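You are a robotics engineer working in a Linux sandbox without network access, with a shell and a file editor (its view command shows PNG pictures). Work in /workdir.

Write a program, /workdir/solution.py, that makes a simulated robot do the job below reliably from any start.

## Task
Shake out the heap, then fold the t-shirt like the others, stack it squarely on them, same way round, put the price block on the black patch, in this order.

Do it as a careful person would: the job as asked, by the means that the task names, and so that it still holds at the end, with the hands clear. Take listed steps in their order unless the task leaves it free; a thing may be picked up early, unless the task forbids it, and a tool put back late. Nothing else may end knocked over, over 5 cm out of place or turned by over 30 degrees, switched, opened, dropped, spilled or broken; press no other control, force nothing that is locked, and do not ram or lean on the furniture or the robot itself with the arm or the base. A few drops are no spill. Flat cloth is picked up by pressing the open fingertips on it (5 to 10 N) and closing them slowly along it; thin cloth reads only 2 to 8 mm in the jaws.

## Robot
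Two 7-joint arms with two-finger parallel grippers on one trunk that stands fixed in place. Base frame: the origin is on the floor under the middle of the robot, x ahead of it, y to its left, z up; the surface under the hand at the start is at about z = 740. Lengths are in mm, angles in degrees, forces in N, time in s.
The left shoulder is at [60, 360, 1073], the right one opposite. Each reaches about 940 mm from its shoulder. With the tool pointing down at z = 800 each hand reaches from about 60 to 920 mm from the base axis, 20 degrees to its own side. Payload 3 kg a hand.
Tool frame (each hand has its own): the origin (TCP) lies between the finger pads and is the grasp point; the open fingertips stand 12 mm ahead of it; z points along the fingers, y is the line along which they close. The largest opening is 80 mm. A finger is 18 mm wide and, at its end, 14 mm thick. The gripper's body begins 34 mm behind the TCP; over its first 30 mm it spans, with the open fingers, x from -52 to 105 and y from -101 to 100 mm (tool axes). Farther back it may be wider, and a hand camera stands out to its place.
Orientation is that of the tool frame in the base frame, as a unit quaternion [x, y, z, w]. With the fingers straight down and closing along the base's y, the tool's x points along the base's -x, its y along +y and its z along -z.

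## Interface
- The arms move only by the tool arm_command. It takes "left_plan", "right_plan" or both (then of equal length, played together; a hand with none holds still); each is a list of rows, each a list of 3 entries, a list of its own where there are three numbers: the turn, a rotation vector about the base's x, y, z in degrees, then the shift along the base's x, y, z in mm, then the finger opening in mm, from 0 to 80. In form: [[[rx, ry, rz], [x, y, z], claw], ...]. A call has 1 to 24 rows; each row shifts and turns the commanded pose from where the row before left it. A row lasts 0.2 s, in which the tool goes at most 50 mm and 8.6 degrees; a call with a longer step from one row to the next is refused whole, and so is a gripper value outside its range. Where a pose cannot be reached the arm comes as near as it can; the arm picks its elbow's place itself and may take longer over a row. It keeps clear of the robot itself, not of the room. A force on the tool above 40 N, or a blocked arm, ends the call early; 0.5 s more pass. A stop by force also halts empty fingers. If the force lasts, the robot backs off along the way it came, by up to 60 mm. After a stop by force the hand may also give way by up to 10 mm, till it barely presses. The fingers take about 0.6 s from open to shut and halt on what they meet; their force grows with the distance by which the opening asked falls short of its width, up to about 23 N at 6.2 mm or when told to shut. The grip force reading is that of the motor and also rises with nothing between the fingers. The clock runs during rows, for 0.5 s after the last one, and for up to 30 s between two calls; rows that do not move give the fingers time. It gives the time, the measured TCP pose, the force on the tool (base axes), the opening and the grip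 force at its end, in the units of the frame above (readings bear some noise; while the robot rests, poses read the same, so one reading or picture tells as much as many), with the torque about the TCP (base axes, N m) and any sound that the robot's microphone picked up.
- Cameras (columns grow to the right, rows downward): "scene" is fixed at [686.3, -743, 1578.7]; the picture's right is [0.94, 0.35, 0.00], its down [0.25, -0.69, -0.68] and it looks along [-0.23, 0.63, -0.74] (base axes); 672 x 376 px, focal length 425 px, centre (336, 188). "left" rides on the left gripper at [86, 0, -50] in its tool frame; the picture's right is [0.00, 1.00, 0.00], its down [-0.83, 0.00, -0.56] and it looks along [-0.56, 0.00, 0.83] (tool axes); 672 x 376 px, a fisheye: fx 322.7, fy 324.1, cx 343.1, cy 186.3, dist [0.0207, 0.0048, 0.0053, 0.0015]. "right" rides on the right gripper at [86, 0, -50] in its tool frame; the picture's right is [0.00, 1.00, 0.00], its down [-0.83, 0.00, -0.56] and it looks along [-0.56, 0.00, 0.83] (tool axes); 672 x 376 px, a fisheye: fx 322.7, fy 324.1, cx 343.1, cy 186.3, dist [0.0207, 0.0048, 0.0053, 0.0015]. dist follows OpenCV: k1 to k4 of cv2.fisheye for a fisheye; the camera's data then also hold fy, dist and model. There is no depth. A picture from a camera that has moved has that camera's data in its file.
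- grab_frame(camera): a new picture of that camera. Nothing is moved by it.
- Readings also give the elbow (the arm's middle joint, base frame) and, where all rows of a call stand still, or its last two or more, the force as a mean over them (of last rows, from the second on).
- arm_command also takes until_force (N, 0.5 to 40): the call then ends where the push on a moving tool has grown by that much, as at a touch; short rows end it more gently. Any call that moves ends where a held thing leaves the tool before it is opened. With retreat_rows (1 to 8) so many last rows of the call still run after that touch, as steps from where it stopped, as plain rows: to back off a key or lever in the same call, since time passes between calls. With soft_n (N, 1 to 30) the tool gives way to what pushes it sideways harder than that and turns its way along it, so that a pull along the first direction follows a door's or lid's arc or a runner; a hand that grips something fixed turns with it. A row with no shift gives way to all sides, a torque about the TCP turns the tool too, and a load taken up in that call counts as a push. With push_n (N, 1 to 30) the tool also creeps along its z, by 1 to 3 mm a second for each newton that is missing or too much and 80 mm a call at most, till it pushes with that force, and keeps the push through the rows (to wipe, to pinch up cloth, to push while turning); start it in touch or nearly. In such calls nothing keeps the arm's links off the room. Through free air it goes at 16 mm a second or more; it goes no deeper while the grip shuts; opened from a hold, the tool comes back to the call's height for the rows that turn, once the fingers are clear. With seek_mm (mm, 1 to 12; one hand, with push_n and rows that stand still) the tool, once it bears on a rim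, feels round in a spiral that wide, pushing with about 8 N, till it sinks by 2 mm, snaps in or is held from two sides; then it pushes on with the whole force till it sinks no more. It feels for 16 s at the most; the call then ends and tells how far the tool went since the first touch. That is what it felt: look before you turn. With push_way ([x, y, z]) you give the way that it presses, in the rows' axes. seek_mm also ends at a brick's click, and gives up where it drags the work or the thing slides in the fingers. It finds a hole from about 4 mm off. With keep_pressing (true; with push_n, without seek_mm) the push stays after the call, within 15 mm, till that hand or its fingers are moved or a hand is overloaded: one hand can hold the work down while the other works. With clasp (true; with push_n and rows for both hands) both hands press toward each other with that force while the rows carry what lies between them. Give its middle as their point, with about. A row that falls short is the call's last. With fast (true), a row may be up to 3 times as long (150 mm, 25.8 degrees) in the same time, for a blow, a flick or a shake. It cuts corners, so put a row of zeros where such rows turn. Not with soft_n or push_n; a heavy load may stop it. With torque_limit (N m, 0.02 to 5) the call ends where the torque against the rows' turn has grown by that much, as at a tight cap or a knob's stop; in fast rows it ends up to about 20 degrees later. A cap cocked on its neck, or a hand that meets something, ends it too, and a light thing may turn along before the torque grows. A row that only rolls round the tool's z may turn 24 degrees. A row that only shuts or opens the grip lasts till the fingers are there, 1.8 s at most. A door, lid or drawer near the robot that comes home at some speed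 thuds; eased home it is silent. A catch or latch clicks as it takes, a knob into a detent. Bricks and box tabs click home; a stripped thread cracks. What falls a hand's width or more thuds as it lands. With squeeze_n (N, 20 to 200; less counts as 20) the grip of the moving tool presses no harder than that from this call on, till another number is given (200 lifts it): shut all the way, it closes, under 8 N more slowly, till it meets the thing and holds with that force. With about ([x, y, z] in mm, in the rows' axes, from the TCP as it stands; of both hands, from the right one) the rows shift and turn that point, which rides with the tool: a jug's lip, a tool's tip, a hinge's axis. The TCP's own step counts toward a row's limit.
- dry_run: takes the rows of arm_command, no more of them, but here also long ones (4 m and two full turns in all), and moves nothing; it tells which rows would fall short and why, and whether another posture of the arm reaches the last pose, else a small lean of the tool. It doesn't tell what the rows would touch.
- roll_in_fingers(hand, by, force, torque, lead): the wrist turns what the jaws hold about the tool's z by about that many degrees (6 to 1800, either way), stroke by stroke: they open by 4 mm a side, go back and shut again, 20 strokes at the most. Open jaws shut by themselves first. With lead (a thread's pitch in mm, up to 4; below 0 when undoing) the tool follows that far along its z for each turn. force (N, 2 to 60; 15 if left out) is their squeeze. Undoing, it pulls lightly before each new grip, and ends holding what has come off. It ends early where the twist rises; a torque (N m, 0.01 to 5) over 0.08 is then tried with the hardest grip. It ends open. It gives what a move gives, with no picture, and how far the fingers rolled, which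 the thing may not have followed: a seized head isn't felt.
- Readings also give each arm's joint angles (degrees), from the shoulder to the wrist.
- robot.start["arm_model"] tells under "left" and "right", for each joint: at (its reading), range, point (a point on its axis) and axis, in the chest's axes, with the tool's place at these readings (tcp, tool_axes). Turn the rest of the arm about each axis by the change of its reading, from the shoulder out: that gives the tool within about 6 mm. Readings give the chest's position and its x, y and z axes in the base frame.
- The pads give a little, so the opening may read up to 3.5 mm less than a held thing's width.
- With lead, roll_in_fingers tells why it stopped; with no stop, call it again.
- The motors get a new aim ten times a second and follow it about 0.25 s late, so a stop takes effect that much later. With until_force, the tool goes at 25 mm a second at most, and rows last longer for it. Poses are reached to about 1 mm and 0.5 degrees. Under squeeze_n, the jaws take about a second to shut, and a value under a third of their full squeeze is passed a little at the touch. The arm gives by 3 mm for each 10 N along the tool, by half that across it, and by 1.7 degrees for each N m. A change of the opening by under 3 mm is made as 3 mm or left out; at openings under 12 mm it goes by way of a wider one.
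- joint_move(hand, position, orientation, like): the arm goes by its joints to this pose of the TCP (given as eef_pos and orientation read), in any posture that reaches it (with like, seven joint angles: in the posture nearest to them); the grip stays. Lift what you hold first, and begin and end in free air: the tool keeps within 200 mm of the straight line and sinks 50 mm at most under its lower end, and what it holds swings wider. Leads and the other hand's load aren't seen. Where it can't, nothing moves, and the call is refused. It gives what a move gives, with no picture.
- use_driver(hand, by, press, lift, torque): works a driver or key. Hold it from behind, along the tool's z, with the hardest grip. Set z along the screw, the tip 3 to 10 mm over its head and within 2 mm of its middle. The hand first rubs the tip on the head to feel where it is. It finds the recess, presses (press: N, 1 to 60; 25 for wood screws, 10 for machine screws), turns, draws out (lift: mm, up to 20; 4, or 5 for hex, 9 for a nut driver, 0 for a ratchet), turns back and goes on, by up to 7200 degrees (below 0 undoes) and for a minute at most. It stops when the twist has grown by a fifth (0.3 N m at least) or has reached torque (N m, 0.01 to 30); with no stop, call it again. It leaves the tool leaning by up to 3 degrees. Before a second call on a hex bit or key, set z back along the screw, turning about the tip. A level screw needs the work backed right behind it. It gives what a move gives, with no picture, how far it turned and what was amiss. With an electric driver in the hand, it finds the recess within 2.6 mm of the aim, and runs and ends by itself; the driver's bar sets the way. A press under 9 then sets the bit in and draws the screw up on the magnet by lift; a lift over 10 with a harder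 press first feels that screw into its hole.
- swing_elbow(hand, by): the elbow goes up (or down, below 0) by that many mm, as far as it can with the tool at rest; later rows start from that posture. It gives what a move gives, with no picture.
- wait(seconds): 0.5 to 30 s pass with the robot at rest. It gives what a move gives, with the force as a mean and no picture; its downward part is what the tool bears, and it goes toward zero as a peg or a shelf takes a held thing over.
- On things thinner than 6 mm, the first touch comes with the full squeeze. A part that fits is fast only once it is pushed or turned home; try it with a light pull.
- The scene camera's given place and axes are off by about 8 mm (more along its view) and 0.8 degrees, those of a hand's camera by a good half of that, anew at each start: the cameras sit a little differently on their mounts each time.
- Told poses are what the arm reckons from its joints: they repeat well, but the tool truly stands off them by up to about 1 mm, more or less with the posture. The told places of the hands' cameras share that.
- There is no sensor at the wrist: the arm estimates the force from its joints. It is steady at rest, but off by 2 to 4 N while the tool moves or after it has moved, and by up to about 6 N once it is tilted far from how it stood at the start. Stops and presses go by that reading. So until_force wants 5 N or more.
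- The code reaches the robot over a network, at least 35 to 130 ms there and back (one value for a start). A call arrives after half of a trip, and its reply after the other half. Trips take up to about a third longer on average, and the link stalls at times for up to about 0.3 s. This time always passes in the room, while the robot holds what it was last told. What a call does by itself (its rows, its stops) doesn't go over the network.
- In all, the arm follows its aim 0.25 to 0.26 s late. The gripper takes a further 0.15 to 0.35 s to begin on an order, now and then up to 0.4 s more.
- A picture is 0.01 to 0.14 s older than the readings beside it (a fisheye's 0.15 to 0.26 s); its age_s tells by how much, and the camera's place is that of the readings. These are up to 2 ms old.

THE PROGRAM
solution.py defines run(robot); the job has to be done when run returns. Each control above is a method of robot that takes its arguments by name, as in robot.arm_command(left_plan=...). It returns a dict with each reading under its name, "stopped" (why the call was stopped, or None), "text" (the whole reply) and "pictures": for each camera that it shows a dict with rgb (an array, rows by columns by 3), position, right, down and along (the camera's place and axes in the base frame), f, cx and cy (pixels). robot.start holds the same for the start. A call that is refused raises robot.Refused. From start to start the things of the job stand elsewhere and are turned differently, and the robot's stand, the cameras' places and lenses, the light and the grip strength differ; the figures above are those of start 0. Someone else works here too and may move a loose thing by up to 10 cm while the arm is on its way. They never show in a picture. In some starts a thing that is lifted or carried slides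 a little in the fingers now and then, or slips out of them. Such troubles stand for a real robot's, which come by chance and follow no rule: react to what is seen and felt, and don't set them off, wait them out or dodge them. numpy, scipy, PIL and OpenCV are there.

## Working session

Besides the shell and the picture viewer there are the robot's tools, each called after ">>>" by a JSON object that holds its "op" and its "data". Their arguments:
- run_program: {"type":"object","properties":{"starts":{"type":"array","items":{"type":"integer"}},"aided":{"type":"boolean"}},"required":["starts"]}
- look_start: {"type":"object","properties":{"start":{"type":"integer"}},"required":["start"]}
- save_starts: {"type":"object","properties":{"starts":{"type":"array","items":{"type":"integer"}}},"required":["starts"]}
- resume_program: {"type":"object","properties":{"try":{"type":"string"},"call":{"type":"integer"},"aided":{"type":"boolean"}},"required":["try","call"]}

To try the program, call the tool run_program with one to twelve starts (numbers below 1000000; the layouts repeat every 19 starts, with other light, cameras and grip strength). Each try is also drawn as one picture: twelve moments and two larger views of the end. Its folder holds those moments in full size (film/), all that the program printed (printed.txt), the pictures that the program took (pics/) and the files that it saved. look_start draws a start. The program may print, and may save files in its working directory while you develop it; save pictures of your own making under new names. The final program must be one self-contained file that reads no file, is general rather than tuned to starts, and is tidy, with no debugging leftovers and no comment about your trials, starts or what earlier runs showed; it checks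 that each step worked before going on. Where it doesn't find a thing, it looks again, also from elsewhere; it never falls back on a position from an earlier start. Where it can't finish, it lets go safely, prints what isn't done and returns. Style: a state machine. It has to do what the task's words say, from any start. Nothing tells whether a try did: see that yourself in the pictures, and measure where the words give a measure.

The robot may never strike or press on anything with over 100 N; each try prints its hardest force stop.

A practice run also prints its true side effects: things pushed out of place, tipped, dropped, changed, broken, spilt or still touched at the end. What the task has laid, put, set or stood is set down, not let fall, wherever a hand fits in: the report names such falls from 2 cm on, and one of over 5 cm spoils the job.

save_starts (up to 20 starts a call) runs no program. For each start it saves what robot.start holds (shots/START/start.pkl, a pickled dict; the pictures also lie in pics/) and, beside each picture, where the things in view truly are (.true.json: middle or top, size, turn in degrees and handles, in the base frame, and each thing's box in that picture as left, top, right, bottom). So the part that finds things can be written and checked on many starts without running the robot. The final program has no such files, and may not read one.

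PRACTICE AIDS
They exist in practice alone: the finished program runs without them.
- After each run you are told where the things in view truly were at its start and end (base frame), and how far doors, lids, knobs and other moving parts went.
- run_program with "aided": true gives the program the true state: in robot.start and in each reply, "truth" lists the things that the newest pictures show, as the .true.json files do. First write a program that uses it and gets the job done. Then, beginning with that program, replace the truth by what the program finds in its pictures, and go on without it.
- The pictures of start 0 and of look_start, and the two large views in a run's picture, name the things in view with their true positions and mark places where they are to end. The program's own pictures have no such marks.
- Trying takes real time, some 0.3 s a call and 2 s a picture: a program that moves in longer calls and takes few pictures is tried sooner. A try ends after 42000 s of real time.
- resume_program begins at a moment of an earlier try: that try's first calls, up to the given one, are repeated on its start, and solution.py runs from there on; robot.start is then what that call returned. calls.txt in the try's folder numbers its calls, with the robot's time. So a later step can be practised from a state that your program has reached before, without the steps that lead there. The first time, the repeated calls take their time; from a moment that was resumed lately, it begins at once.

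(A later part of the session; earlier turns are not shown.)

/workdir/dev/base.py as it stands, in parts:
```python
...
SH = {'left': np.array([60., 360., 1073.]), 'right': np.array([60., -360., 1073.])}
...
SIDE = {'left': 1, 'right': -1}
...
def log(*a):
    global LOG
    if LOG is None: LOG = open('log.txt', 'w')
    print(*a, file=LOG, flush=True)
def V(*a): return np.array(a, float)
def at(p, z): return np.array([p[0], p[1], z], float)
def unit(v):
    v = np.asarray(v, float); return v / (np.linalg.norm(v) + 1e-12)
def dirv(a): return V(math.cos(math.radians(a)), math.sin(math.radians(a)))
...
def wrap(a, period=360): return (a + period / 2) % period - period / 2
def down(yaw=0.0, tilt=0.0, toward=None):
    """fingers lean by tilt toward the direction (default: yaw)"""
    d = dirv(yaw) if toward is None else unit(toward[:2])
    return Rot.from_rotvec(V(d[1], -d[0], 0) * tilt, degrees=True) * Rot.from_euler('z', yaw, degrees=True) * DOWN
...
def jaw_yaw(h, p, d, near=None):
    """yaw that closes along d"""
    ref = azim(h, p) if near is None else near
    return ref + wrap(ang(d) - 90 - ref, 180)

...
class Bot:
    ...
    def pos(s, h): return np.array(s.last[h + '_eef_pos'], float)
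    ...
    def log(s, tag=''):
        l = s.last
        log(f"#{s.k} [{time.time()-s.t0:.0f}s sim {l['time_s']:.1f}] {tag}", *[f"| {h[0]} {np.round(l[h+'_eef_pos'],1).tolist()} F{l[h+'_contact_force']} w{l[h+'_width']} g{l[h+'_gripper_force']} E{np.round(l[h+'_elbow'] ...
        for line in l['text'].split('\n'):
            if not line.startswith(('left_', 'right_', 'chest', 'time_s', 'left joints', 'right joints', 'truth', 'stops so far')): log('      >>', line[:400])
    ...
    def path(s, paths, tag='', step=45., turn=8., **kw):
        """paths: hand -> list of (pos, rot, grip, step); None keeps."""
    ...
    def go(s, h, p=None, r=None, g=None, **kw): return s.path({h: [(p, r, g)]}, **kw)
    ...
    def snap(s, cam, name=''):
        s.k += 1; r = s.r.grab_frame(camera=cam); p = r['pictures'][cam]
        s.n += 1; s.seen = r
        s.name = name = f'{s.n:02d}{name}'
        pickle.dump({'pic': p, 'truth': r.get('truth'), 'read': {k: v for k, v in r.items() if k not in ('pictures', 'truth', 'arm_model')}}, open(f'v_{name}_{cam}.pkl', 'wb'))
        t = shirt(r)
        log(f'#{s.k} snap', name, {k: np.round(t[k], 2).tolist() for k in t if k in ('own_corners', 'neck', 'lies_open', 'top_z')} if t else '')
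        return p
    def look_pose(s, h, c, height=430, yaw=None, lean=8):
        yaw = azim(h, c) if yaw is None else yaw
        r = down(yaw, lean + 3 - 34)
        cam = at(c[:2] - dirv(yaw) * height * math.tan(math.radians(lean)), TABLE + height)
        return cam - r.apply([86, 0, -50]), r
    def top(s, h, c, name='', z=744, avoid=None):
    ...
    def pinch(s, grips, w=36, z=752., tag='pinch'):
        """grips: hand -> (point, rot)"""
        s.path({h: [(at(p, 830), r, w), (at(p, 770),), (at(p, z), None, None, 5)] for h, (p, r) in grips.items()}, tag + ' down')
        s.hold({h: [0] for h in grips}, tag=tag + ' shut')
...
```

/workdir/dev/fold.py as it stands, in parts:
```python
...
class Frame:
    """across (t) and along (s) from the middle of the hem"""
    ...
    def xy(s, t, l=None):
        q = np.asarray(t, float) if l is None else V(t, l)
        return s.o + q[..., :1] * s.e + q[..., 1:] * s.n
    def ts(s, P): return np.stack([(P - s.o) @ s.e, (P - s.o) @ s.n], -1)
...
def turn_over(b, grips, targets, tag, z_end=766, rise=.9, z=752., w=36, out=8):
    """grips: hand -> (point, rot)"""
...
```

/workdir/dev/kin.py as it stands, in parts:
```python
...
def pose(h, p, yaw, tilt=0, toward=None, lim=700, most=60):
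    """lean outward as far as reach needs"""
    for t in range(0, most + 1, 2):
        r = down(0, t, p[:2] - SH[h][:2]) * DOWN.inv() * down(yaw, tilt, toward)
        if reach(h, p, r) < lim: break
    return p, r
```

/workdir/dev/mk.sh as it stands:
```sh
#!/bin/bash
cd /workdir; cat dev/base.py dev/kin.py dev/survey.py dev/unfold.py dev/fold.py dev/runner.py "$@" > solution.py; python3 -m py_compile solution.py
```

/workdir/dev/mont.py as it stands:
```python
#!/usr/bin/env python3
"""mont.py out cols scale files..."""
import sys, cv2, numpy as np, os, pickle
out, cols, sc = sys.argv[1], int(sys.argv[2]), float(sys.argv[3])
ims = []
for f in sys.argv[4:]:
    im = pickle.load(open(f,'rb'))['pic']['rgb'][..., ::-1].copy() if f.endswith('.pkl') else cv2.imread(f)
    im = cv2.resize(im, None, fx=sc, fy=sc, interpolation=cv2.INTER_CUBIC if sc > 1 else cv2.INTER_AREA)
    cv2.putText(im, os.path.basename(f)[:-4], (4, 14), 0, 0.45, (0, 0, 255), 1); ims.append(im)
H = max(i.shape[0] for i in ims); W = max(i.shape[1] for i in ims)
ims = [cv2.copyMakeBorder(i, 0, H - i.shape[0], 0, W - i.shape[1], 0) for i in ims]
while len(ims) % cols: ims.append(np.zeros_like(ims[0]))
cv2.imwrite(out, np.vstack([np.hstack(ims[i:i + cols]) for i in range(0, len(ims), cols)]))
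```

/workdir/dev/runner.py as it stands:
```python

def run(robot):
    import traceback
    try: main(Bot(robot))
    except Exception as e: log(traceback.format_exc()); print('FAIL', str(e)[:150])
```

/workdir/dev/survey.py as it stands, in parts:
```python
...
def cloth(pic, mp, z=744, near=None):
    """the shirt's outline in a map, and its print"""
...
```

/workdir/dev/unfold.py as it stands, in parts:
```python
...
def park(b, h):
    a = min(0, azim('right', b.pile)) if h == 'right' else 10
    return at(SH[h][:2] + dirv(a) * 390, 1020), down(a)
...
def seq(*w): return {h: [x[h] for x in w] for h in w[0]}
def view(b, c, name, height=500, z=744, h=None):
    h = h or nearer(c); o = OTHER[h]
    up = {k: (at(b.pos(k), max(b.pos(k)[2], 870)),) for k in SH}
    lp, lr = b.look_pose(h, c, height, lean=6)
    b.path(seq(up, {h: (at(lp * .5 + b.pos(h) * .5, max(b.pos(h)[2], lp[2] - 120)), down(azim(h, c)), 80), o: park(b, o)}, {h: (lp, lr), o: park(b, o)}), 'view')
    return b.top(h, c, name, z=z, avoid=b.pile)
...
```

View /tmp/a.png

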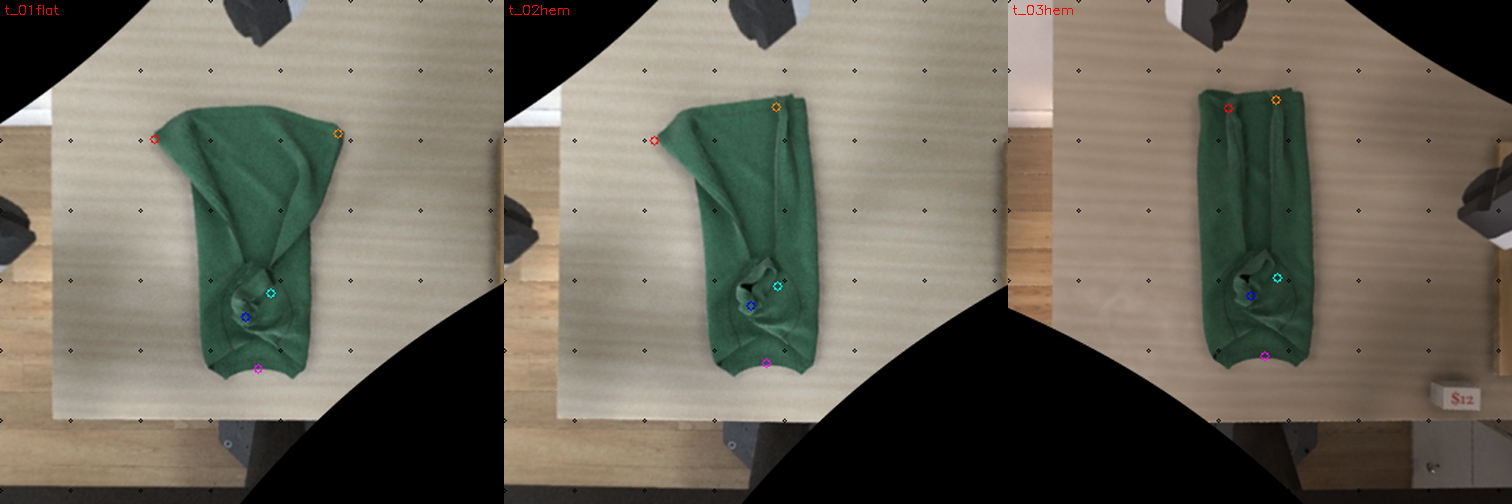

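```bash
cd /workdir
cat > dev/e10.py <<'EOF'

def strip_frame(mp, m, a):
    P = mp.XY[m]; (cx, cy), (w, h), r = cv2.minAreaRect(P.astype('f4'))
    a = a + wrap(r - a, 90); F = Frame(V(cx, cy), a); T = F.ts(P)
    return Frame(F.xy(0, T[:, 1].min()), a)
def main(b):
    b.C, b.a, b.pile = V(540, 40), 0, V(587, -420); h0 = max(SH, key=lambda h: b.pos(h)[2]); v = dirv(b.a + 90)
    mp, m, w = b.top(h0, b.C, 'strip', avoid=b.pile, z=748)
    F = strip_frame(mp, m, 180); P = mp.XY[m]; T = F.ts(P); L = T[:, 1].max(); log(F.o, F.a, L, np.ptp(T[:, 0]))
    g = {}
    for sg in (-1, 1):
        h = 'left' if (F.e * sg) @ v > 0 else 'right'
        s = T[np.abs(T[:, 0] - sg * 58) < 5, 1].max() - 9
        g[h] = (F.xy(sg * 58, s), down(b.a - 90 * SIDE[h], 14, -v * SIDE[h]), F.xy(sg * 58, L - s - 12))
    b.path(seq({h: (at(g[h][0] + v * SIDE[h] * 60, 950), g[h][1], 36) for h in SH}), 'to')
    b.pinch({h: (g[h][0], g[h][1]) for h in SH}, z=753)
    paths = {}
    for h, (p, r, q) in g.items():
        R = np.linalg.norm(q - p) / 2
        paths[h] = [(at(p + (q - p) * f, 755 + 20 * f + .85 * R * k), None, None, 35) for f, k in ((.12, .45), (.3, .82), (.5, 1), (.7, .85), (.88, .5), (1, 0))]
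    b.path(paths, 'half'); b.snap('scene', 'half')
    b.path({h: [(None, None, 24), (None,), (at(g[h][2] - F.n * 8, 790),), (at(g[h][2] - F.n * 8, 850),), (at(g[h][2] + v * SIDE[h] * 80, 900),)] for h in SH}, 'off')
    mp, m, w = view(b, F.xy(0, 100), 'packet', h='right', height=400, z=755)
    G = strip_frame(mp, m, F.a + 180); T = G.ts(mp.XY[m]); log(G.o, G.a, np.ptp(T, axis=0))
    h = 'right'; p = G.xy(0, 9); y = G.a + 90; y = wrap(y)
    b.go(h, *pose(h, at(p, 900), y), 40)
    b.pinch({h: pose(h, at(p, 752), y)}, w=40, z=753)
    b.path({h: [(at(p + G.n * 190 * f, 755 + 190 * k), None, None, 35) for f, k in ((.1, .4), (.3, .7), (.6, .92), (.9, 1.1), (.9, 1.4))]}, 'lift')
    b.snap('scene', 'hang')
    b.go('left', V(600, 330, 950), down(-90, 0) , 80); b.snap('left', 'hang')
    Q = Frame(V(578, -417) - dirv(1) * 100, 1); y = Q.a + 90
    b.path({h: [(at(Q.xy(0, 150), 1020), down(y, 45, Q.n))]}, 'carry'); b.snap('scene', 'over')
    b.path({h: [(at(Q.xy(0, s), z), down(y, t, Q.n), None, 25) for s, z, t in ((160, 990, 45), (140, 960, 45), (90, 915, 40), (40, 860, 35), (10, 815, 30))]}, 'lay'); b.snap('scene', 'laid'); b.snap(h, 'laid')
    b.path({h: [(None, None, 30), (None,), (at(Q.xy(0, -15), 835),), (at(Q.xy(0, -20), 900),)]}, 'off')
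    b.go(h, *b.look_pose(h, Q.xy(0, 80), 400, lean=6), 80)
    b.top(h, Q.xy(0, 100), 'pile', z=805)
EOF
dev/mk.sh dev/e10.py; tail -1 runs/010_start0/calls.txt
```

```text
74 145.9 s grab_frame
```

>>> {"op": "resume_program", "data": {"try": "010_start0", "call": 74, "aided": true}}

```text
start 0: the program ran to its end; ended at 152 s after 3 calls; force stops 0; side effects: none; picture: runs/011_start0/film.png
truly, at the start (base frame, mm): green t-shirt middle [748.0, 158.0, 775.0], its own corners (two of the hem, then the upper outer ends) [[649.0, 172.0, 742.0], [728.0, 127.0, 741.0], [791.0, 66.0, 741.0], [750.0, 262.0, 741.0]], the middle of its top edge [853.0, 161.0, 748.0], 23% lying open; price block middle [343.0, -235.0, 755.0], turned -92.0 degrees; black patch top [413.0, -412.0, 754.0], turned -90.0 degrees; folded green t-shirt middle [578.0, -417.0, 782.0], turned -89.0 degrees; pine display board middle [533.0, -413.0, 747.0], turned -90.0 degrees; folded green t-shirt middle [584.0, -411.0, 762.0], turned -92.0 degrees
truly, at the end (base frame, mm): green t-shirt middle [568.0, 42.0, 749.0], its own corners (two of the hem, then the upper outer ends) [[745.0, 85.0, 763.0], [758.0, 18.0, 767.0], [477.0, 54.0, 771.0], [503.0, 16.0, 747.0]], the middle of its top edge [392.0, 34.0, 742.0], 49% lying open; price block middle [343.0, -235.0, 755.0], turned -92.0 degrees; black patch top [413.0, -412.0, 754.0], turned -90.0 degrees; pine display board middle [533.0, -413.0, 747.0], turned -90.0 degrees; folded green t-shirt middle [578.0, -417.0, 782.0], turned -89.0 degrees; folded green t-shirt middle [584.0, -411.0, 762.0], turned -92.0 degrees
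FAIL pinch downstopped in row 4 (left hand): the arm was blocked (arm near the other arm); the commanded pose is now the measured one
```

```bash
cd /workdir; cat runs/011_start0/log.txt | cut -c1-200; python3 dev/mont.py /tmp/a.png 3 1.4 runs/011_start0/t_*.png;  python3 dev/mont.py /tmp/b.png 3 .8 runs/011_start0/v_*.pkl
```

```text
#1 snap 01strip {'top_z': 786.0, 'own_corners': [[745.0, 85.0, 763.0], [758.0, 18.0, 767.0], [477.0, 54.0, 771.0], [503.0, 16.0, 747.0]], 'lies_open': 0.49, 'neck': [392.0, 34.0, 742.0]}
[775.87035417  46.40796106] 181.6846843957901 395.5348404074207 159.81324449605836
#2 [3s sim 149.3] to | l [393.6, 153.2, 949.9] F[2.0, -0.2, 0.1] w35.5 g0.1 E[41, 359, 1399] | r [392.4, -82.3, 950.5] F[-0.7, -2.2, -2.3] w35.9 g0.0 E[79, -351, 1399]
      gap 47
#3 [4s sim 151.7] pinch down | l [397.3, 109.7, 853.1] F[3.6, 2.1, 1.1] w35.5 g0.1 E[158, 320, 1382] | r [394.3, -34.3, 851.2] F[1.5, -0.7, -3.9] w35.9 g0.1 E[152, -263, 1371]
      >> stopped in row 4 (left hand): the arm was blocked (arm near the other arm); the commanded pose is now the measured one
Traceback (most recent call last):
  File "solution.py", line 433, in run
    try: main(Bot(robot))
         ~~~~^^^^^^^^^^^^
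  File "solution.py", line 450, in main
    b.pinch({h: (g[h][0], g[h][1]) for h in SH}, z=753)
    ~~~~~~~^^^^^^^^^^^^^^^^^^^^^^^^^^^^^^^^^^^^^^^^^^^^
  File "solution.py", line 155, in pinch
    s.path({h: [(at(p, 830), r, w), (at(p, 770),), (at(p, z), None, None, 5)] for h, (p, r) in grips.items()}, tag + ' down')
    ~~~~~~^^^^^^^^^^^^^^^^^^^^^^^^^^^^^^^^^^^^^^^^^^^^^^^^^^^^^^^^^^^^^^^^^^^^^^^^^^^^^^^^^^^^^^^^^^^^^^^^^^^^^^^^^^^^^^^^^^^
  File "solution.py", line 107, in path
    raise RuntimeError(tag + s.last['stopped'])
RuntimeError: pinch downstopped in row 4 (left hand): the arm was blocked (arm near the other arm); the commanded pose is now the measured one
```

```bash
cd /workdir; python3 - <<'EOF'
s=open('dev/e10.py').read()
a=s.index("    g = {}"); z=s.index("    mp, m, w = view(b, F.xy(0, 100)")
new='''    h = 'right'; s = T[np.abs(T[:, 0]) < 8, 1].min() + 9; p = F.xy(0, s); y = jaw_yaw(h, p, F.n)
    b.path({h: [(*pose(h, at(p, 900), y), 36)], 'left': [park(b, 'left')]}, 'to')
    turn_over(b, {h: (p, y)}, {h: F.xy(0, L - 28)}, 'half', z_end=775, rise=.85)
'''
s=s[:a]+new+s[z:]
s=s.replace("view(b, F.xy(0, 100), 'packet'","view(b, F.xy(0, 280), 'packet'").replace("strip_frame(mp, m, F.a + 180)","strip_frame(mp, m, F.a)").replace("y = G.a + 90; y = wrap(y)","y = wrap(G.a - 90)")
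open('dev/e11.py','w').write(s)
EOF
dev/mk.sh dev/e11.py
```

```text
(no output)
```

>>> {"op": "resume_program", "data": {"try": "010_start0", "call": 74, "aided": true}}

```text
start 0: the program ran to its end; ended at 180 s after 17 calls; force stops 0; side effects: none; picture: runs/012_start0/film.png
truly, at the start (base frame, mm): green t-shirt middle [748.0, 158.0, 775.0], its own corners (two of the hem, then the upper outer ends) [[649.0, 172.0, 742.0], [728.0, 127.0, 741.0], [791.0, 66.0, 741.0], [750.0, 262.0, 741.0]], the middle of its top edge [853.0, 161.0, 748.0], 23% lying open; price block middle [343.0, -235.0, 755.0], turned -92.0 degrees; black patch top [413.0, -412.0, 754.0], turned -90.0 degrees; folded green t-shirt middle [578.0, -417.0, 782.0], turned -89.0 degrees; pine display board middle [533.0, -413.0, 747.0], turned -90.0 degrees; folded green t-shirt middle [584.0, -411.0, 762.0], turned -92.0 degrees
truly, at the end (base frame, mm): green t-shirt middle [602.0, 42.0, 748.0], its own corners (two of the hem, then the upper outer ends) [[778.0, 85.0, 764.0], [792.0, 21.0, 766.0], [511.0, 54.0, 772.0], [537.0, 16.0, 747.0]], the middle of its top edge [426.0, 33.0, 742.0], 50% lying open; price block middle [343.0, -235.0, 755.0], turned -92.0 degrees; black patch top [413.0, -412.0, 754.0], turned -90.0 degrees; folded green t-shirt middle [578.0, -417.0, 782.0], turned -89.0 degrees; folded green t-shirt middle [584.0, -411.0, 762.0], turned -92.0 degrees; pine display board middle [533.0, -413.0, 747.0], turned -90.0 degrees
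FAIL lay: right cannot reach row 2 [ 628. -416.  975.] e=17 q=[  24.    9.  -22.  128.  123.    2. -207.]
```

```bash
cd /workdir; cat runs/012_start0/log.txt | cut -c1-200; python3 dev/mont.py /tmp/a.png 3 1.4 runs/012_start0/t_*.png;  python3 dev/mont.py /tmp/b.png 3 .8 runs/012_start0/v_*.pkl
```

```text
#1 snap 01strip {'top_z': 786.0, 'own_corners': [[745.0, 85.0, 763.0], [758.0, 18.0, 767.0], [477.0, 54.0, 771.0], [503.0, 16.0, 747.0]], 'lies_open': 0.49, 'neck': [392.0, 34.0, 742.0]}
[774.32328241  47.72252119] 182.0700306892395 392.9723039492629 159.17316811500683
#2 [3s sim 149.7] to | l [444.6, 427.9, 1020.2] F[2.3, 0.6, 1.5] w79.6 g0.1 E[5, 369, 1395] | r [760.8, 46.9, 901.3] F[-0.1, -0.9, -1.2] w35.9 g0.1 E[340, -224, 1173]
#3 [10s sim 151.9] half down | l [444.2, 427.8, 1020.3] F[1.4, 0.2, 1.1] w79.6 g0.0 E[5, 368, 1395] | r [761.3, 47.5, 760.3] F[-2.5, -2.5, 9.6] w35.9 g0.0 E[352, -217, 1103]
#4 [17s sim 153.1] half shut | l [444.3, 427.9, 1020.3] F[1.4, 0.2, 1.1] w79.6 g0.0 E[5, 368, 1395] | r [760.8, 47.9, 757.0] F[-2.9, -0.5, 3.7] w0.0 g18.2 E[352, -217, 1102]
#5 [24s sim 157.5] half over | l [444.4, 427.6, 1020.3] F[1.8, 0.6, 0.8] w79.6 g0.0 E[5, 368, 1395] | r [408.8, 34.6, 776.7] F[-2.1, 0.6, -1.3] w0.0 g17.9 E[242, -226, 1308]
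#6 [26s sim 159.5] half off | l [444.7, 427.6, 1020.2] F[2.5, 0.6, 0.3] w79.6 g0.0 E[5, 368, 1395] | r [400.4, 34.1, 840.6] F[-1.2, -0.6, -1.9] w23.9 g0.0 E[206, -252, 1344]
#7 [27s sim 162.6] view | l [444.5, 427.4, 1020.4] F[2.3, 1.1, -0.3] w79.6 g0.1 E[5, 368, 1395] | r [504.2, 48.1, 1059.9] F[-0.6, -0.1, -1.8] w80.0 g0.1 E[237, -230, 1315]
#8 snap 02packet {'top_z': 786.0, 'own_corners': [[760.0, 84.0, 763.0], [774.0, 20.0, 766.0], [493.0, 54.0, 771.0], [519.0, 16.0, 747.0]], 'lies_open': 0.5, 'neck': [409.0, 33.0, 742.0]}
[785.14833888  47.53202659] 182.36137509346008 [157.63922111 389.03019328]
#9 [30s sim 165.7]  | l [444.4, 427.1, 1020.5] F[1.5, 0.3, 1.4] w79.6 g0.0 E[4, 368, 1395] | r [775.1, 47.5, 901.7] F[-1.0, -1.4, -2.1] w39.9 g0.2 E[346, -233, 1167]
#10 [35s sim 167.9] pinch down | l [444.1, 427.1, 1020.7] F[2.1, 0.9, 1.3] w79.6 g0.1 E[4, 368, 1395] | r [775.9, 48.5, 762.6] F[-2.0, 0.5, 10.6] w39.7 g0.0 E[357, -226, 1094]
#11 [43s sim 169.1] pinch shut | l [444.3, 427.1, 1020.6] F[2.0, 0.9, 1.3] w79.6 g0.1 E[4, 368, 1395] | r [774.9, 48.3, 758.0] F[-2.5, 1.7, 3.2] w0.0 g18.2 E[357, -225, 1094]
#12 [50s sim 172.1] lift | l [444.5, 427.0, 1020.5] F[1.8, -0.3, 0.3] w79.6 g0.2 E[4, 368, 1395] | r [604.5, 39.8, 1022.9] F[-3.1, -0.8, -2.7] w0.0 g17.9 E[220, -285, 1348]
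#13 snap 03hang {'top_z': 784.0, 'own_corners': [[778.0, 85.0, 764.0], [792.0, 21.0, 766.0], [511.0, 54.0, 772.0], [537.0, 16.0, 747.0]], 'lies_open': 0.5, 'neck': [426.0, 33.0, 742.0]}
#14 [52s sim 175.3]  | l [600.7, 329.5, 950.3] F[1.9, 0.9, 0.2] w79.6 g0.0 E[187, 347, 1374] | r [604.1, 41.2, 1023.3] F[-3.4, -0.5, -1.3] w0.0 g18.0 E[220, -285, 1348]
#15 snap 04hang {'top_z': 784.0, 'own_corners': [[778.0, 85.0, 764.0], [792.0, 21.0, 766.0], [511.0, 54.0, 772.0], [537.0, 16.0, 747.0]], 'lies_open': 0.5, 'neck': [426.0, 33.0, 742.0]}
#16 [55s sim 179.7] carry | l [600.3, 329.9, 950.2] F[1.2, 0.0, 0.5] w79.6 g0.1 E[186, 347, 1374] | r [627.5, -416.5, 1021.0] F[0.5, 0.6, -2.4] w0.0 g18.2 E[155, -350, 1385]
#17 snap 05over {'top_z': 784.0, 'own_corners': [[778.0, 85.0, 764.0], [792.0, 21.0, 766.0], [511.0, 54.0, 772.0], [537.0, 16.0, 747.0]], 'lies_open': 0.5, 'neck': [426.0, 33.0, 742.0]}
Traceback (most recent call last):
  File "solution.py", line 433, in run
    try: main(Bot(robot))
         ~~~~^^^^^^^^^^^^
  File "solution.py", line 457, in main
    b.path({h: [(at(Q.xy(0, s), z), down(y, t, Q.n), None, 25) for s, z, t in ((160, 990, 45), (140, 960, 45), (90, 915, 40), (40, 860, 35), (10, 815, 30))]}, 'lay'); b.snap('scene', 'laid'); b.snap(h
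    ~~~~~~^^^^^^^^^^^^^^^^^^^^^^^^^^^^^^^^^^^^^^^^^^^^^^^^^^^^^^^^^^^^^^^^^^^^^^^^^^^^^^^^^^^^^^^^^^^^^^^^^^^^^^^^^^^^^^^^^^^^^^^^^^^^^^^^^^^^^^^^^^^^^^^^^^^^^^^^^^^
  File "solution.py", line 101, in path
    s.vet(rows, tag)
    ~~~~~^^^^^^^^^^^
  File "solution.py", line 119, in vet
    if e > 6: raise RuntimeError(f'{tag}: {h} cannot reach row {i} {cur[h][0].round()} e={e:.0f} q={np.degrees(q[h]).round()}')
              ^^^^^^^^^^^^^^^^^^^^^^^^^^^^^^^^^^^^^^^^^^^^^^^^^^^^^^^^^^^^^^^^^^^^^^^^^^^^^^^^^^^^^^^^^^^^^^^^^^^^^^^^^^^^^^^^^
RuntimeError: lay: right cannot reach row 2 [ 628. -416.  975.] e=17 q=[  24.    9.  -22.  128.  123.    2. -207.]
```

```bash
cd /workdir
cat >> dev/fold.py <<'EOF'
def edge_pinch(b, h, p, d, lean=5, w=36, near=None, press=0, tag='edge'):
    """p: TCP xy, d: inward"""
    y = jaw_yaw(h, p, d, near); r = down(y, lean, d)
    z = 752 + (w / 2 + 8) * math.sin(math.radians(lean)) - press
    b.path({h: [(at(p, 860), r, w)]}, 'to')
    b.path({h: [(at(p, z + 18),), (at(p, z), None, None, 5)]}, tag + ' down')
    b.path({h: [(at(p, z - w / 2 * math.sin(math.radians(lean)) * .5), None, 0)]}, tag + ' shut')
    return y, r
def arc(b, h, q, z_end, rise=.85, r=None, tag='arc'):
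    p, r0 = b.aim[h]; R = np.linalg.norm(q - p[:2]) / 2; w = ((r or r0) * r0.inv()).as_rotvec()
    b.path({h: [(at(p[:2] + (q - p[:2]) * f, 755 + (z_end - 755) * f + rise * R * k), Rot.from_rotvec(w * f) * r0, None, 35) for f, k in ((.12, .5), (.3, .85), (.5, 1), (.7, .85), (.88, .5), (1, 0))]}, tag)
    e = unit(q - p[:2]) * 8
    b.path({h: [(None, None, 24), (None,), (at(q + e, z_end + 12),), (at(q + e, 840),)]}, 'off')
def strip_frame(mp, m, a):
    P = mp.XY[m]; (cx, cy), (w, h), r = cv2.minAreaRect(P.astype('f4'))
    a = a + wrap(r - a, 90); F = Frame(V(cx, cy), a); T = F.ts(P)
    return Frame(F.xy(0, T[:, 1].min()), a)
EOF
cat > dev/e12.py <<'EOF'

def main(b):
    b.C, b.a, b.pile = V(540, 40), 0, V(587, -420); h0 = max(SH, key=lambda h: b.pos(h)[2]); v = dirv(b.a + 90)
    mp, m, w = b.top(h0, b.C, 'strip', avoid=b.pile, z=748)
    F = strip_frame(mp, m, 180); P = mp.XY[m]; T = F.ts(P); L = T[:, 1].max(); log(F.o, F.a, L, np.ptp(T[:, 0]))
    h = 'left'; s = T[np.abs(T[:, 0]) < 8, 1].min() + 10; p = F.xy(0, s)
    edge_pinch(b, h, p, F.n, 3); assert b.last[h + '_width'] > 1
    arc(b, h, F.xy(0, L - 28), 775)
    mp, m, w = view(b, F.xy(0, 280), 'packet', h='right', height=400, z=755)
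    G = strip_frame(mp, m, F.a); T = G.ts(mp.XY[m]); log(G.o, G.a, np.ptp(T, axis=0))
    h = 'right'; p = G.xy(0, 12)
    y, r = edge_pinch(b, h, p, G.n, 12, 50, near=90); assert b.last[h + '_width'] > 1
    b.path({h: [(at(p + G.n * 190 * f, 755 + 190 * k), None, None, 35) for f, k in ((.1, .4), (.3, .7), (.6, .92), (.9, 1.1), (.9, 1.4))]}, 'lift')
    b.snap('scene', 'hang')
    b.go('left', V(450, 400, 950), down(90, -30) , 80); b.snap('left', 'hang')
    Q = Frame(V(578, -417) - dirv(1) * 100, 1); y = Q.a + 90
    b.path({h: [(at(Q.xy(0, 180), 1020), down(y, 20, Q.n))]}, 'carry'); b.snap('scene', 'over')
    b.path({h: [(at(Q.xy(0, s), z), down(y, t, Q.n), None, 25) for s, z, t in ((180, 985, 20), (150, 960, 20), (95, 915, 25), (40, 860, 25), (12, 815, 25))]}, 'lay'); b.snap('scene', 'laid'); b.snap(h, 'laid')
    b.path({h: [(None, None, 30), (None,), (at(Q.xy(0, -15), 835),), (at(Q.xy(0, -20), 900),)]}, 'off')
    b.go(h, *b.look_pose(h, Q.xy(0, 80), 400, lean=6), 80)
    b.top(h, Q.xy(0, 100), 'pile', z=805)
EOF
dev/mk.sh dev/e12.py
```

```text
(no output)
```

>>> {"op": "resume_program", "data": {"try": "010_start0", "call": 74, "aided": true}}

```text
start 0: the program ran to its end; ended at 186 s after 21 calls; force stops 0; side effects: none; picture: runs/013_start0/film.png
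truly, at the start (base frame, mm): green t-shirt middle [748.0, 158.0, 775.0], its own corners (two of the hem, then the upper outer ends) [[649.0, 172.0, 742.0], [728.0, 127.0, 741.0], [791.0, 66.0, 741.0], [750.0, 262.0, 741.0]], the middle of its top edge [853.0, 161.0, 748.0], 23% lying open; price block middle [343.0, -235.0, 755.0], turned -92.0 degrees; black patch top [413.0, -412.0, 754.0], turned -90.0 degrees; folded green t-shirt middle [578.0, -417.0, 782.0], turned -89.0 degrees; pine display board middle [533.0, -413.0, 747.0], turned -90.0 degrees; folded green t-shirt middle [584.0, -411.0, 762.0], turned -92.0 degrees
truly, at the end (base frame, mm): green t-shirt middle [566.0, -418.0, 812.0], its own corners (two of the hem, then the upper outer ends) [[643.0, -362.0, 794.0], [636.0, -458.0, 800.0], [581.0, -387.0, 816.0], [568.0, -440.0, 813.0]], the middle of its top edge [648.0, -442.0, 794.0], 24% lying open; price block middle [343.0, -235.0, 755.0], turned -92.0 degrees; black patch top [412.0, -412.0, 754.0], turned -90.0 degrees; folded green t-shirt middle [578.0, -417.0, 782.0], turned -89.0 degrees; pine display board middle [532.0, -413.0, 747.0], turned -90.0 degrees; folded green t-shirt middle [584.0, -411.0, 762.0], turned -92.0 degrees
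FAIL : right cannot reach row 0 [ 466. -419.  911.] e=112 q=[-162.   10.  162.  168.  -13.   -1.  -84.]
```

```bash
cd /workdir; R=runs/013_start0; cat $R/log.txt | cut -c1-200; python3 dev/mont.py /tmp/a.png 3 1.4 $R/t_*.png;  python3 dev/mont.py /tmp/b.png 3 .8 $R/v_*.pkl
```

```text
#1 snap 01strip {'top_z': 786.0, 'own_corners': [[745.0, 85.0, 763.0], [758.0, 18.0, 767.0], [477.0, 54.0, 771.0], [503.0, 16.0, 747.0]], 'lies_open': 0.49, 'neck': [392.0, 34.0, 742.0]}
[774.32328241  47.72252119] 182.0700306892395 392.9723039492629 159.17316811500683
#2 [2s sim 148.3] to | l [760.3, 46.9, 862.0] F[1.5, -0.2, 0.7] w35.5 g0.1 E[357, 264, 1171] | r [448.1, -405.4, 1019.3] F[1.1, 0.0, -2.4] w80.0 g0.0 E[8, -365, 1395]
#3 [7s sim 150.1] edge down | l [760.8, 46.3, 754.0] F[-0.2, 0.4, 1.3] w35.5 g0.1 E[367, 254, 1105] | r [448.4, -405.4, 1019.0] F[1.1, 0.0, -2.7] w80.0 g0.1 E[8, -365, 1395]
#4 [16s sim 151.2] edge shut | l [761.1, 46.5, 754.8] F[-0.3, -0.2, 4.0] w2.7 g22.6 E[367, 254, 1105] | r [448.3, -405.4, 1019.0] F[1.1, -0.2, -2.6] w80.0 g0.1 E[8, -365, 1395]
#5 [49s sim 155.4] arc | l [409.9, 33.4, 775.4] F[1.8, -0.5, 0.8] w2.7 g23.4 E[252, 269, 1321] | r [448.3, -405.4, 1019.1] F[1.3, 0.0, -2.7] w80.0 g0.1 E[8, -365, 1395]
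#6 [67s sim 157.4] off | l [402.2, 33.5, 840.0] F[2.3, 0.3, 1.4] w23.7 g0.1 E[203, 290, 1358] | r [448.5, -405.5, 1018.9] F[1.3, -0.9, -2.8] w80.0 g0.1 E[9, -365, 1395]
#7 [70s sim 162.8] view | l [444.7, 426.0, 1019.4] F[1.5, -0.1, -0.1] w23.7 g0.0 E[15, 319, 1394] | r [505.5, 47.7, 1058.7] F[-1.8, -0.2, -1.9] w80.0 g0.1 E[239, -230, 1313]
#8 snap 02packet {'top_z': 803.0, 'own_corners': [[445.0, 72.0, 751.0], [430.0, 15.0, 746.0], [483.0, 53.0, 768.0], [513.0, 16.0, 747.0]], 'lies_open': 0.25, 'neck': [404.0, 32.0, 742.0]}
[582.50600367  33.60862732] 180.0 [172. 194.]
#9 [72s sim 164.9] to | l [444.6, 426.3, 1019.4] F[1.9, 0.7, 0.4] w23.7 g0.0 E[15, 319, 1394] | r [570.5, 34.0, 861.2] F[-3.3, -0.6, -1.4] w50.0 g0.1 E[297, -256, 1272]
#10 [84s sim 166.7] edge down | l [444.7, 426.2, 1019.4] F[1.4, 0.6, 0.5] w23.7 g0.0 E[15, 319, 1394] | r [570.9, 32.8, 760.2] F[-1.7, -1.6, 0.8] w50.0 g0.1 E[326, -240, 1219]
#11 [102s sim 168.1] edge shut | l [444.6, 426.2, 1019.5] F[1.4, 0.6, 0.5] w23.7 g0.1 E[15, 319, 1394] | r [571.5, 33.7, 759.2] F[-2.9, 0.9, 3.2] w4.2 g22.7 E[327, -239, 1218]
#12 [154s sim 171.8] lift | l [444.8, 426.2, 1019.4] F[2.3, 0.2, -0.9] w23.7 g0.1 E[15, 319, 1394] | r [400.5, 34.2, 1021.5] F[-0.3, -0.3, -1.3] w4.2 g23.5 E[134, -295, 1384]
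#13 snap 03hang {'top_z': 1031.0, 'own_corners': [[381.0, 68.0, 851.0], [369.0, -15.0, 859.0], [375.0, 50.0, 911.0], [394.0, 10.0, 944.0]], 'lies_open': 0.13, 'neck': [399.0, 11.0, 837.0]}
#14 [207s sim 175.5]  | l [450.3, 398.5, 949.2] F[0.6, 1.1, 0.5] w79.6 g0.0 E[89, 356, 1398] | r [400.0, 33.8, 1021.5] F[-1.8, -0.3, -1.5] w4.2 g23.2 E[134, -295, 1385]
#15 snap 04hang {'top_z': 1031.0, 'own_corners': [[388.0, 67.0, 849.0], [376.0, -16.0, 859.0], [379.0, 50.0, 910.0], [397.0, 9.0, 944.0]], 'lies_open': 0.13, 'neck': [407.0, 10.0, 837.0]}
#16 [263s sim 179.3] carry | l [450.0, 398.9, 949.3] F[0.4, 1.3, 0.4] w79.6 g0.1 E[89, 356, 1398] | r [657.3, -414.1, 1020.2] F[0.2, -1.9, -2.5] w3.8 g22.3 E[166, -372, 1382]
#17 snap 05over {'top_z': 1029.0, 'own_corners': [[637.0, -365.0, 820.0], [636.0, -454.0, 845.0], [653.0, -395.0, 909.0], [669.0, -438.0, 941.0]], 'lies_open': 0.12, 'neck': [679.0, -434.0, 837.0]}
#18 [357s sim 183.5] lay | l [450.0, 398.9, 949.3] F[0.1, 1.5, 1.5] w79.6 g0.1 E[89, 356, 1398] | r [490.3, -417.3, 815.5] F[-0.7, 0.5, -0.7] w3.8 g22.9 E[224, -474, 1331]
#19 snap 06laid {'top_z': 840.0, 'own_corners': [[643.0, -363.0, 795.0], [635.0, -457.0, 802.0], [580.0, -387.0, 816.0], [566.0, -440.0, 811.0]], 'lies_open': 0.24, 'neck': [648.0, -442.0, 795.0]}
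#20 snap 07laid {'top_z': 840.0, 'own_corners': [[643.0, -363.0, 795.0], [635.0, -457.0, 802.0], [580.0, -387.0, 816.0], [566.0, -440.0, 811.0]], 'lies_open': 0.24, 'neck': [648.0, -442.0, 795.0]}
#21 [394s sim 186.2] off | l [450.1, 398.8, 949.2] F[1.6, 0.8, -0.1] w79.6 g0.1 E[89, 356, 1398] | r [458.4, -418.9, 899.9] F[-0.1, -0.2, -2.8] w29.8 g0.0 E[107, -396, 1394]
Traceback (most recent call last):
  File "solution.py", line 450, in run
    try: main(Bot(robot))
         ~~~~^^^^^^^^^^^^
  File "solution.py", line 471, in main
    b.go(h, *b.look_pose(h, Q.xy(0, 80), 400, lean=6), 80)
    ~~~~^^^^^^^^^^^^^^^^^^^^^^^^^^^^^^^^^^^^^^^^^^^^^^^^^^
  File "solution.py", line 123, in go
    def go(s, h, p=None, r=None, g=None, **kw): return s.path({h: [(p, r, g)]}, **kw)
                                                       ~~~~~~^^^^^^^^^^^^^^^^^^^^^^^^
  File "solution.py", line 101, in path
    s.vet(rows, tag)
    ~~~~~^^^^^^^^^^^
  File "solution.py", line 119, in vet
    if e > 6: raise RuntimeError(f'{tag}: {h} cannot reach row {i} {cur[h][0].round()} e={e:.0f} q={np.degrees(q[h]).round()}')
              ^^^^^^^^^^^^^^^^^^^^^^^^^^^^^^^^^^^^^^^^^^^^^^^^^^^^^^^^^^^^^^^^^^^^^^^^^^^^^^^^^^^^^^^^^^^^^^^^^^^^^^^^^^^^^^^^^
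RuntimeError: : right cannot reach row 0 [ 466. -419.  911.] e=112 q=[-162.   10.  162.  168.  -13.   -1.  -84.]
```

View /tmp/b.png

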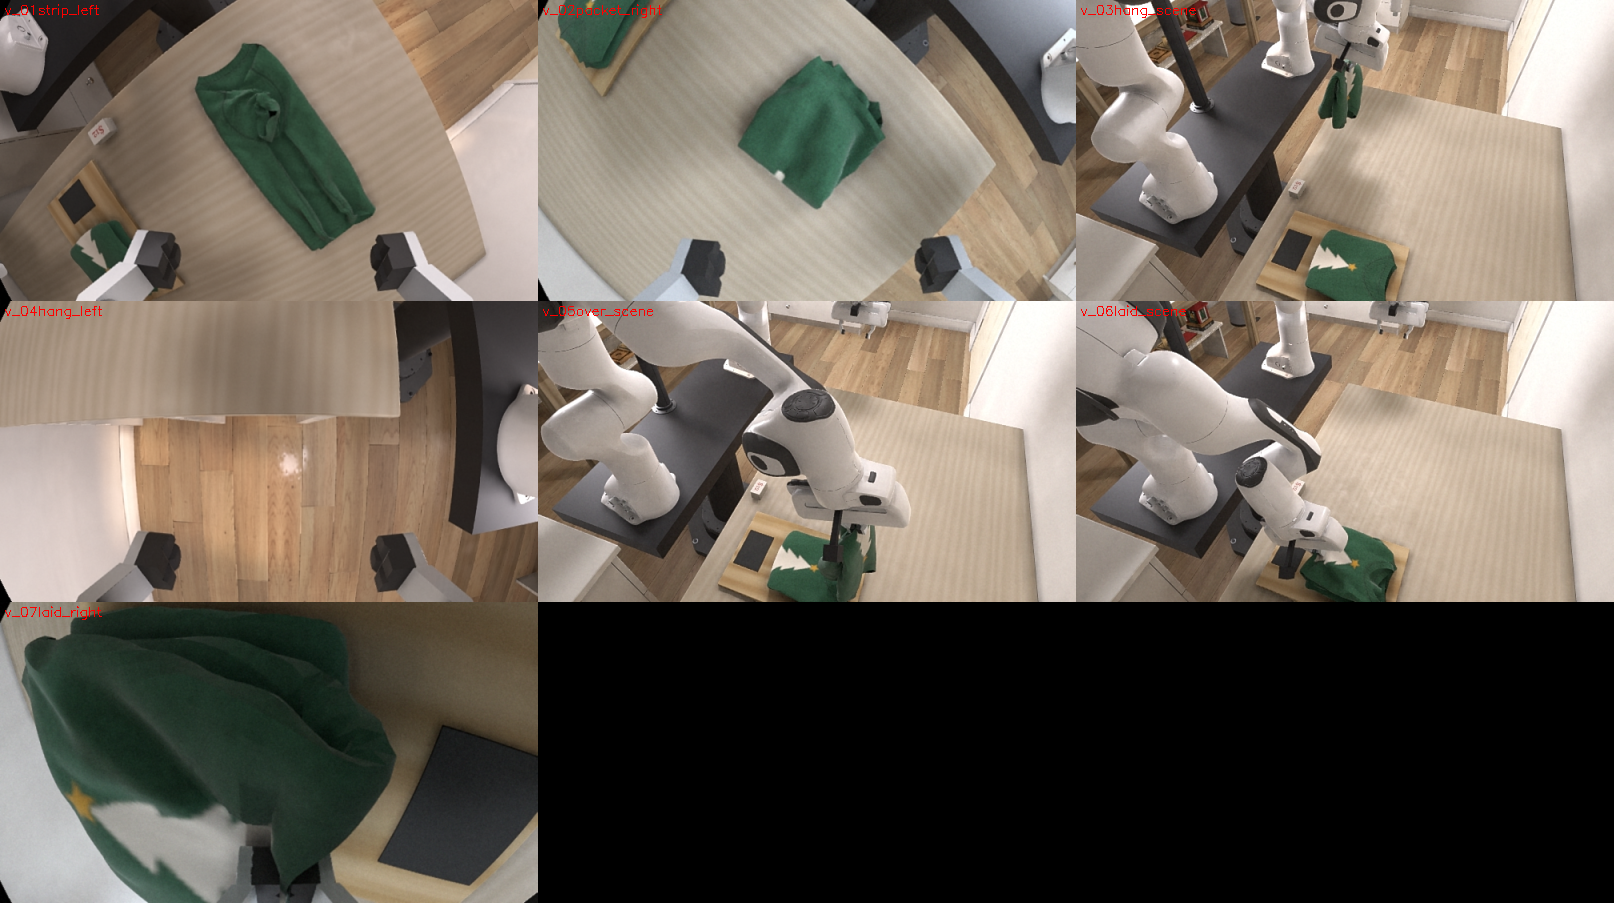

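View /workdir/runs/013_start0/film.png

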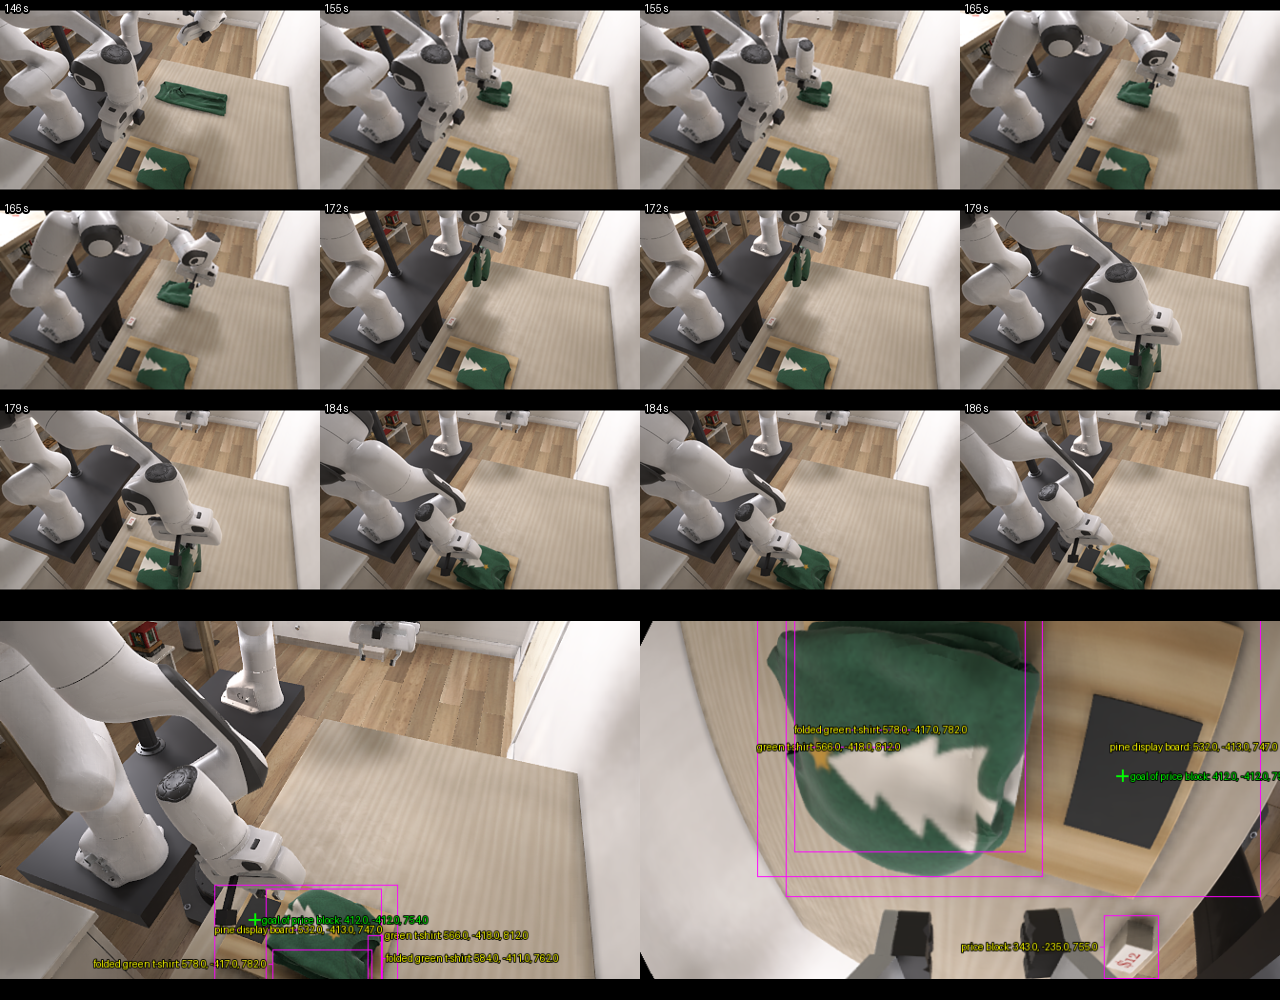

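```bash
cd /workdir; R=runs/013_start0; python3 - <<'EOF'
import pickle,cv2,numpy as np,glob
R='runs/013_start0/'
def L(f): return pickle.load(open(R+f,'rb'))['pic']['rgb'][...,::-1]
def cr(im,x0,y0,x1,y1): return cv2.resize(im[y0:y1,x0:x1],(480,480),interpolation=cv2.INTER_CUBIC)
fs=sorted(glob.glob(R+'film/*.png')); print(fs, cv2.imread(fs[-1]).shape)
a=[cr(L('v_01strip_left.pkl'),230,40,510,320),cr(L('v_02packet_right.pkl'),230,55,450,275),cr(L('v_03hang_scene.pkl'),270,50,400,180)]
b=[cr(cv2.imread(fs[3]),290,110,430,250),cr(L('v_06laid_scene.pkl'),260,236,400,376),cr(cv2.imread(fs[-1]),270,236,410,376)]
cv2.imwrite('/tmp/a.png',np.vstack([np.hstack(a),np.hstack(b)]))
EOF
grep -h flat runs/008_start*/log.txt | cut -c1-200; ls $R/pics | head -30
```

```text
['runs/013_start0/film/00_146s.png', 'runs/013_start0/film/01_155s.png', 'runs/013_start0/film/02_155s.png', 'runs/013_start0/film/03_165s.png', 'runs/013_start0/film/04_165s.png', 'runs/013_start0/film/05_172s.png', 'runs/013_start0/film/06_172s.png', 'runs/013_start0/film/07_179s.png', 'runs/013_start0/film/08_179s.png', 'runs/013_start0/film/09_184s.png', 'runs/013_start0/film/10_184s.png', 'runs/013_start0/film/11_186s.png'] (400, 640, 3)
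#30 snap 08flat {'top_z': 778.0, 'own_corners': [[744.0, 185.0, 744.0], [744.0, -90.0, 749.0], [443.0, -151.0, 747.0], [475.0, 227.0, 741.0]], 'lies_open': 0.95, 'neck': [373.0, 34.0, 742.0]}
#30 snap 08flat {'top_z': 770.0, 'own_corners': [[748.0, -259.0, 743.0], [696.0, 11.0, 750.0], [397.0, 35.0, 745.0], [482.0, -333.0, 741.0]], 'lies_open': 0.96, 'neck': [349.0, -181.0, 742.0]}
#30 snap 08flat {'top_z': 770.0, 'own_corners': [[326.0, -137.0, 752.0], [289.0, 123.0, 750.0], [575.0, 228.0, 741.0], [623.0, -181.0, 754.0]], 'lies_open': 0.97, 'neck': [679.0, 48.0, 742.0]}
100_left.json
100_left.png
101_left.json
101_left.png
109_right.json
109_right.png
115_scene.json
115_scene.png
117_left.json
117_left.png
119_scene.json
119_scene.png
121_scene.json
121_scene.png
122_right.json
122_right.png
```

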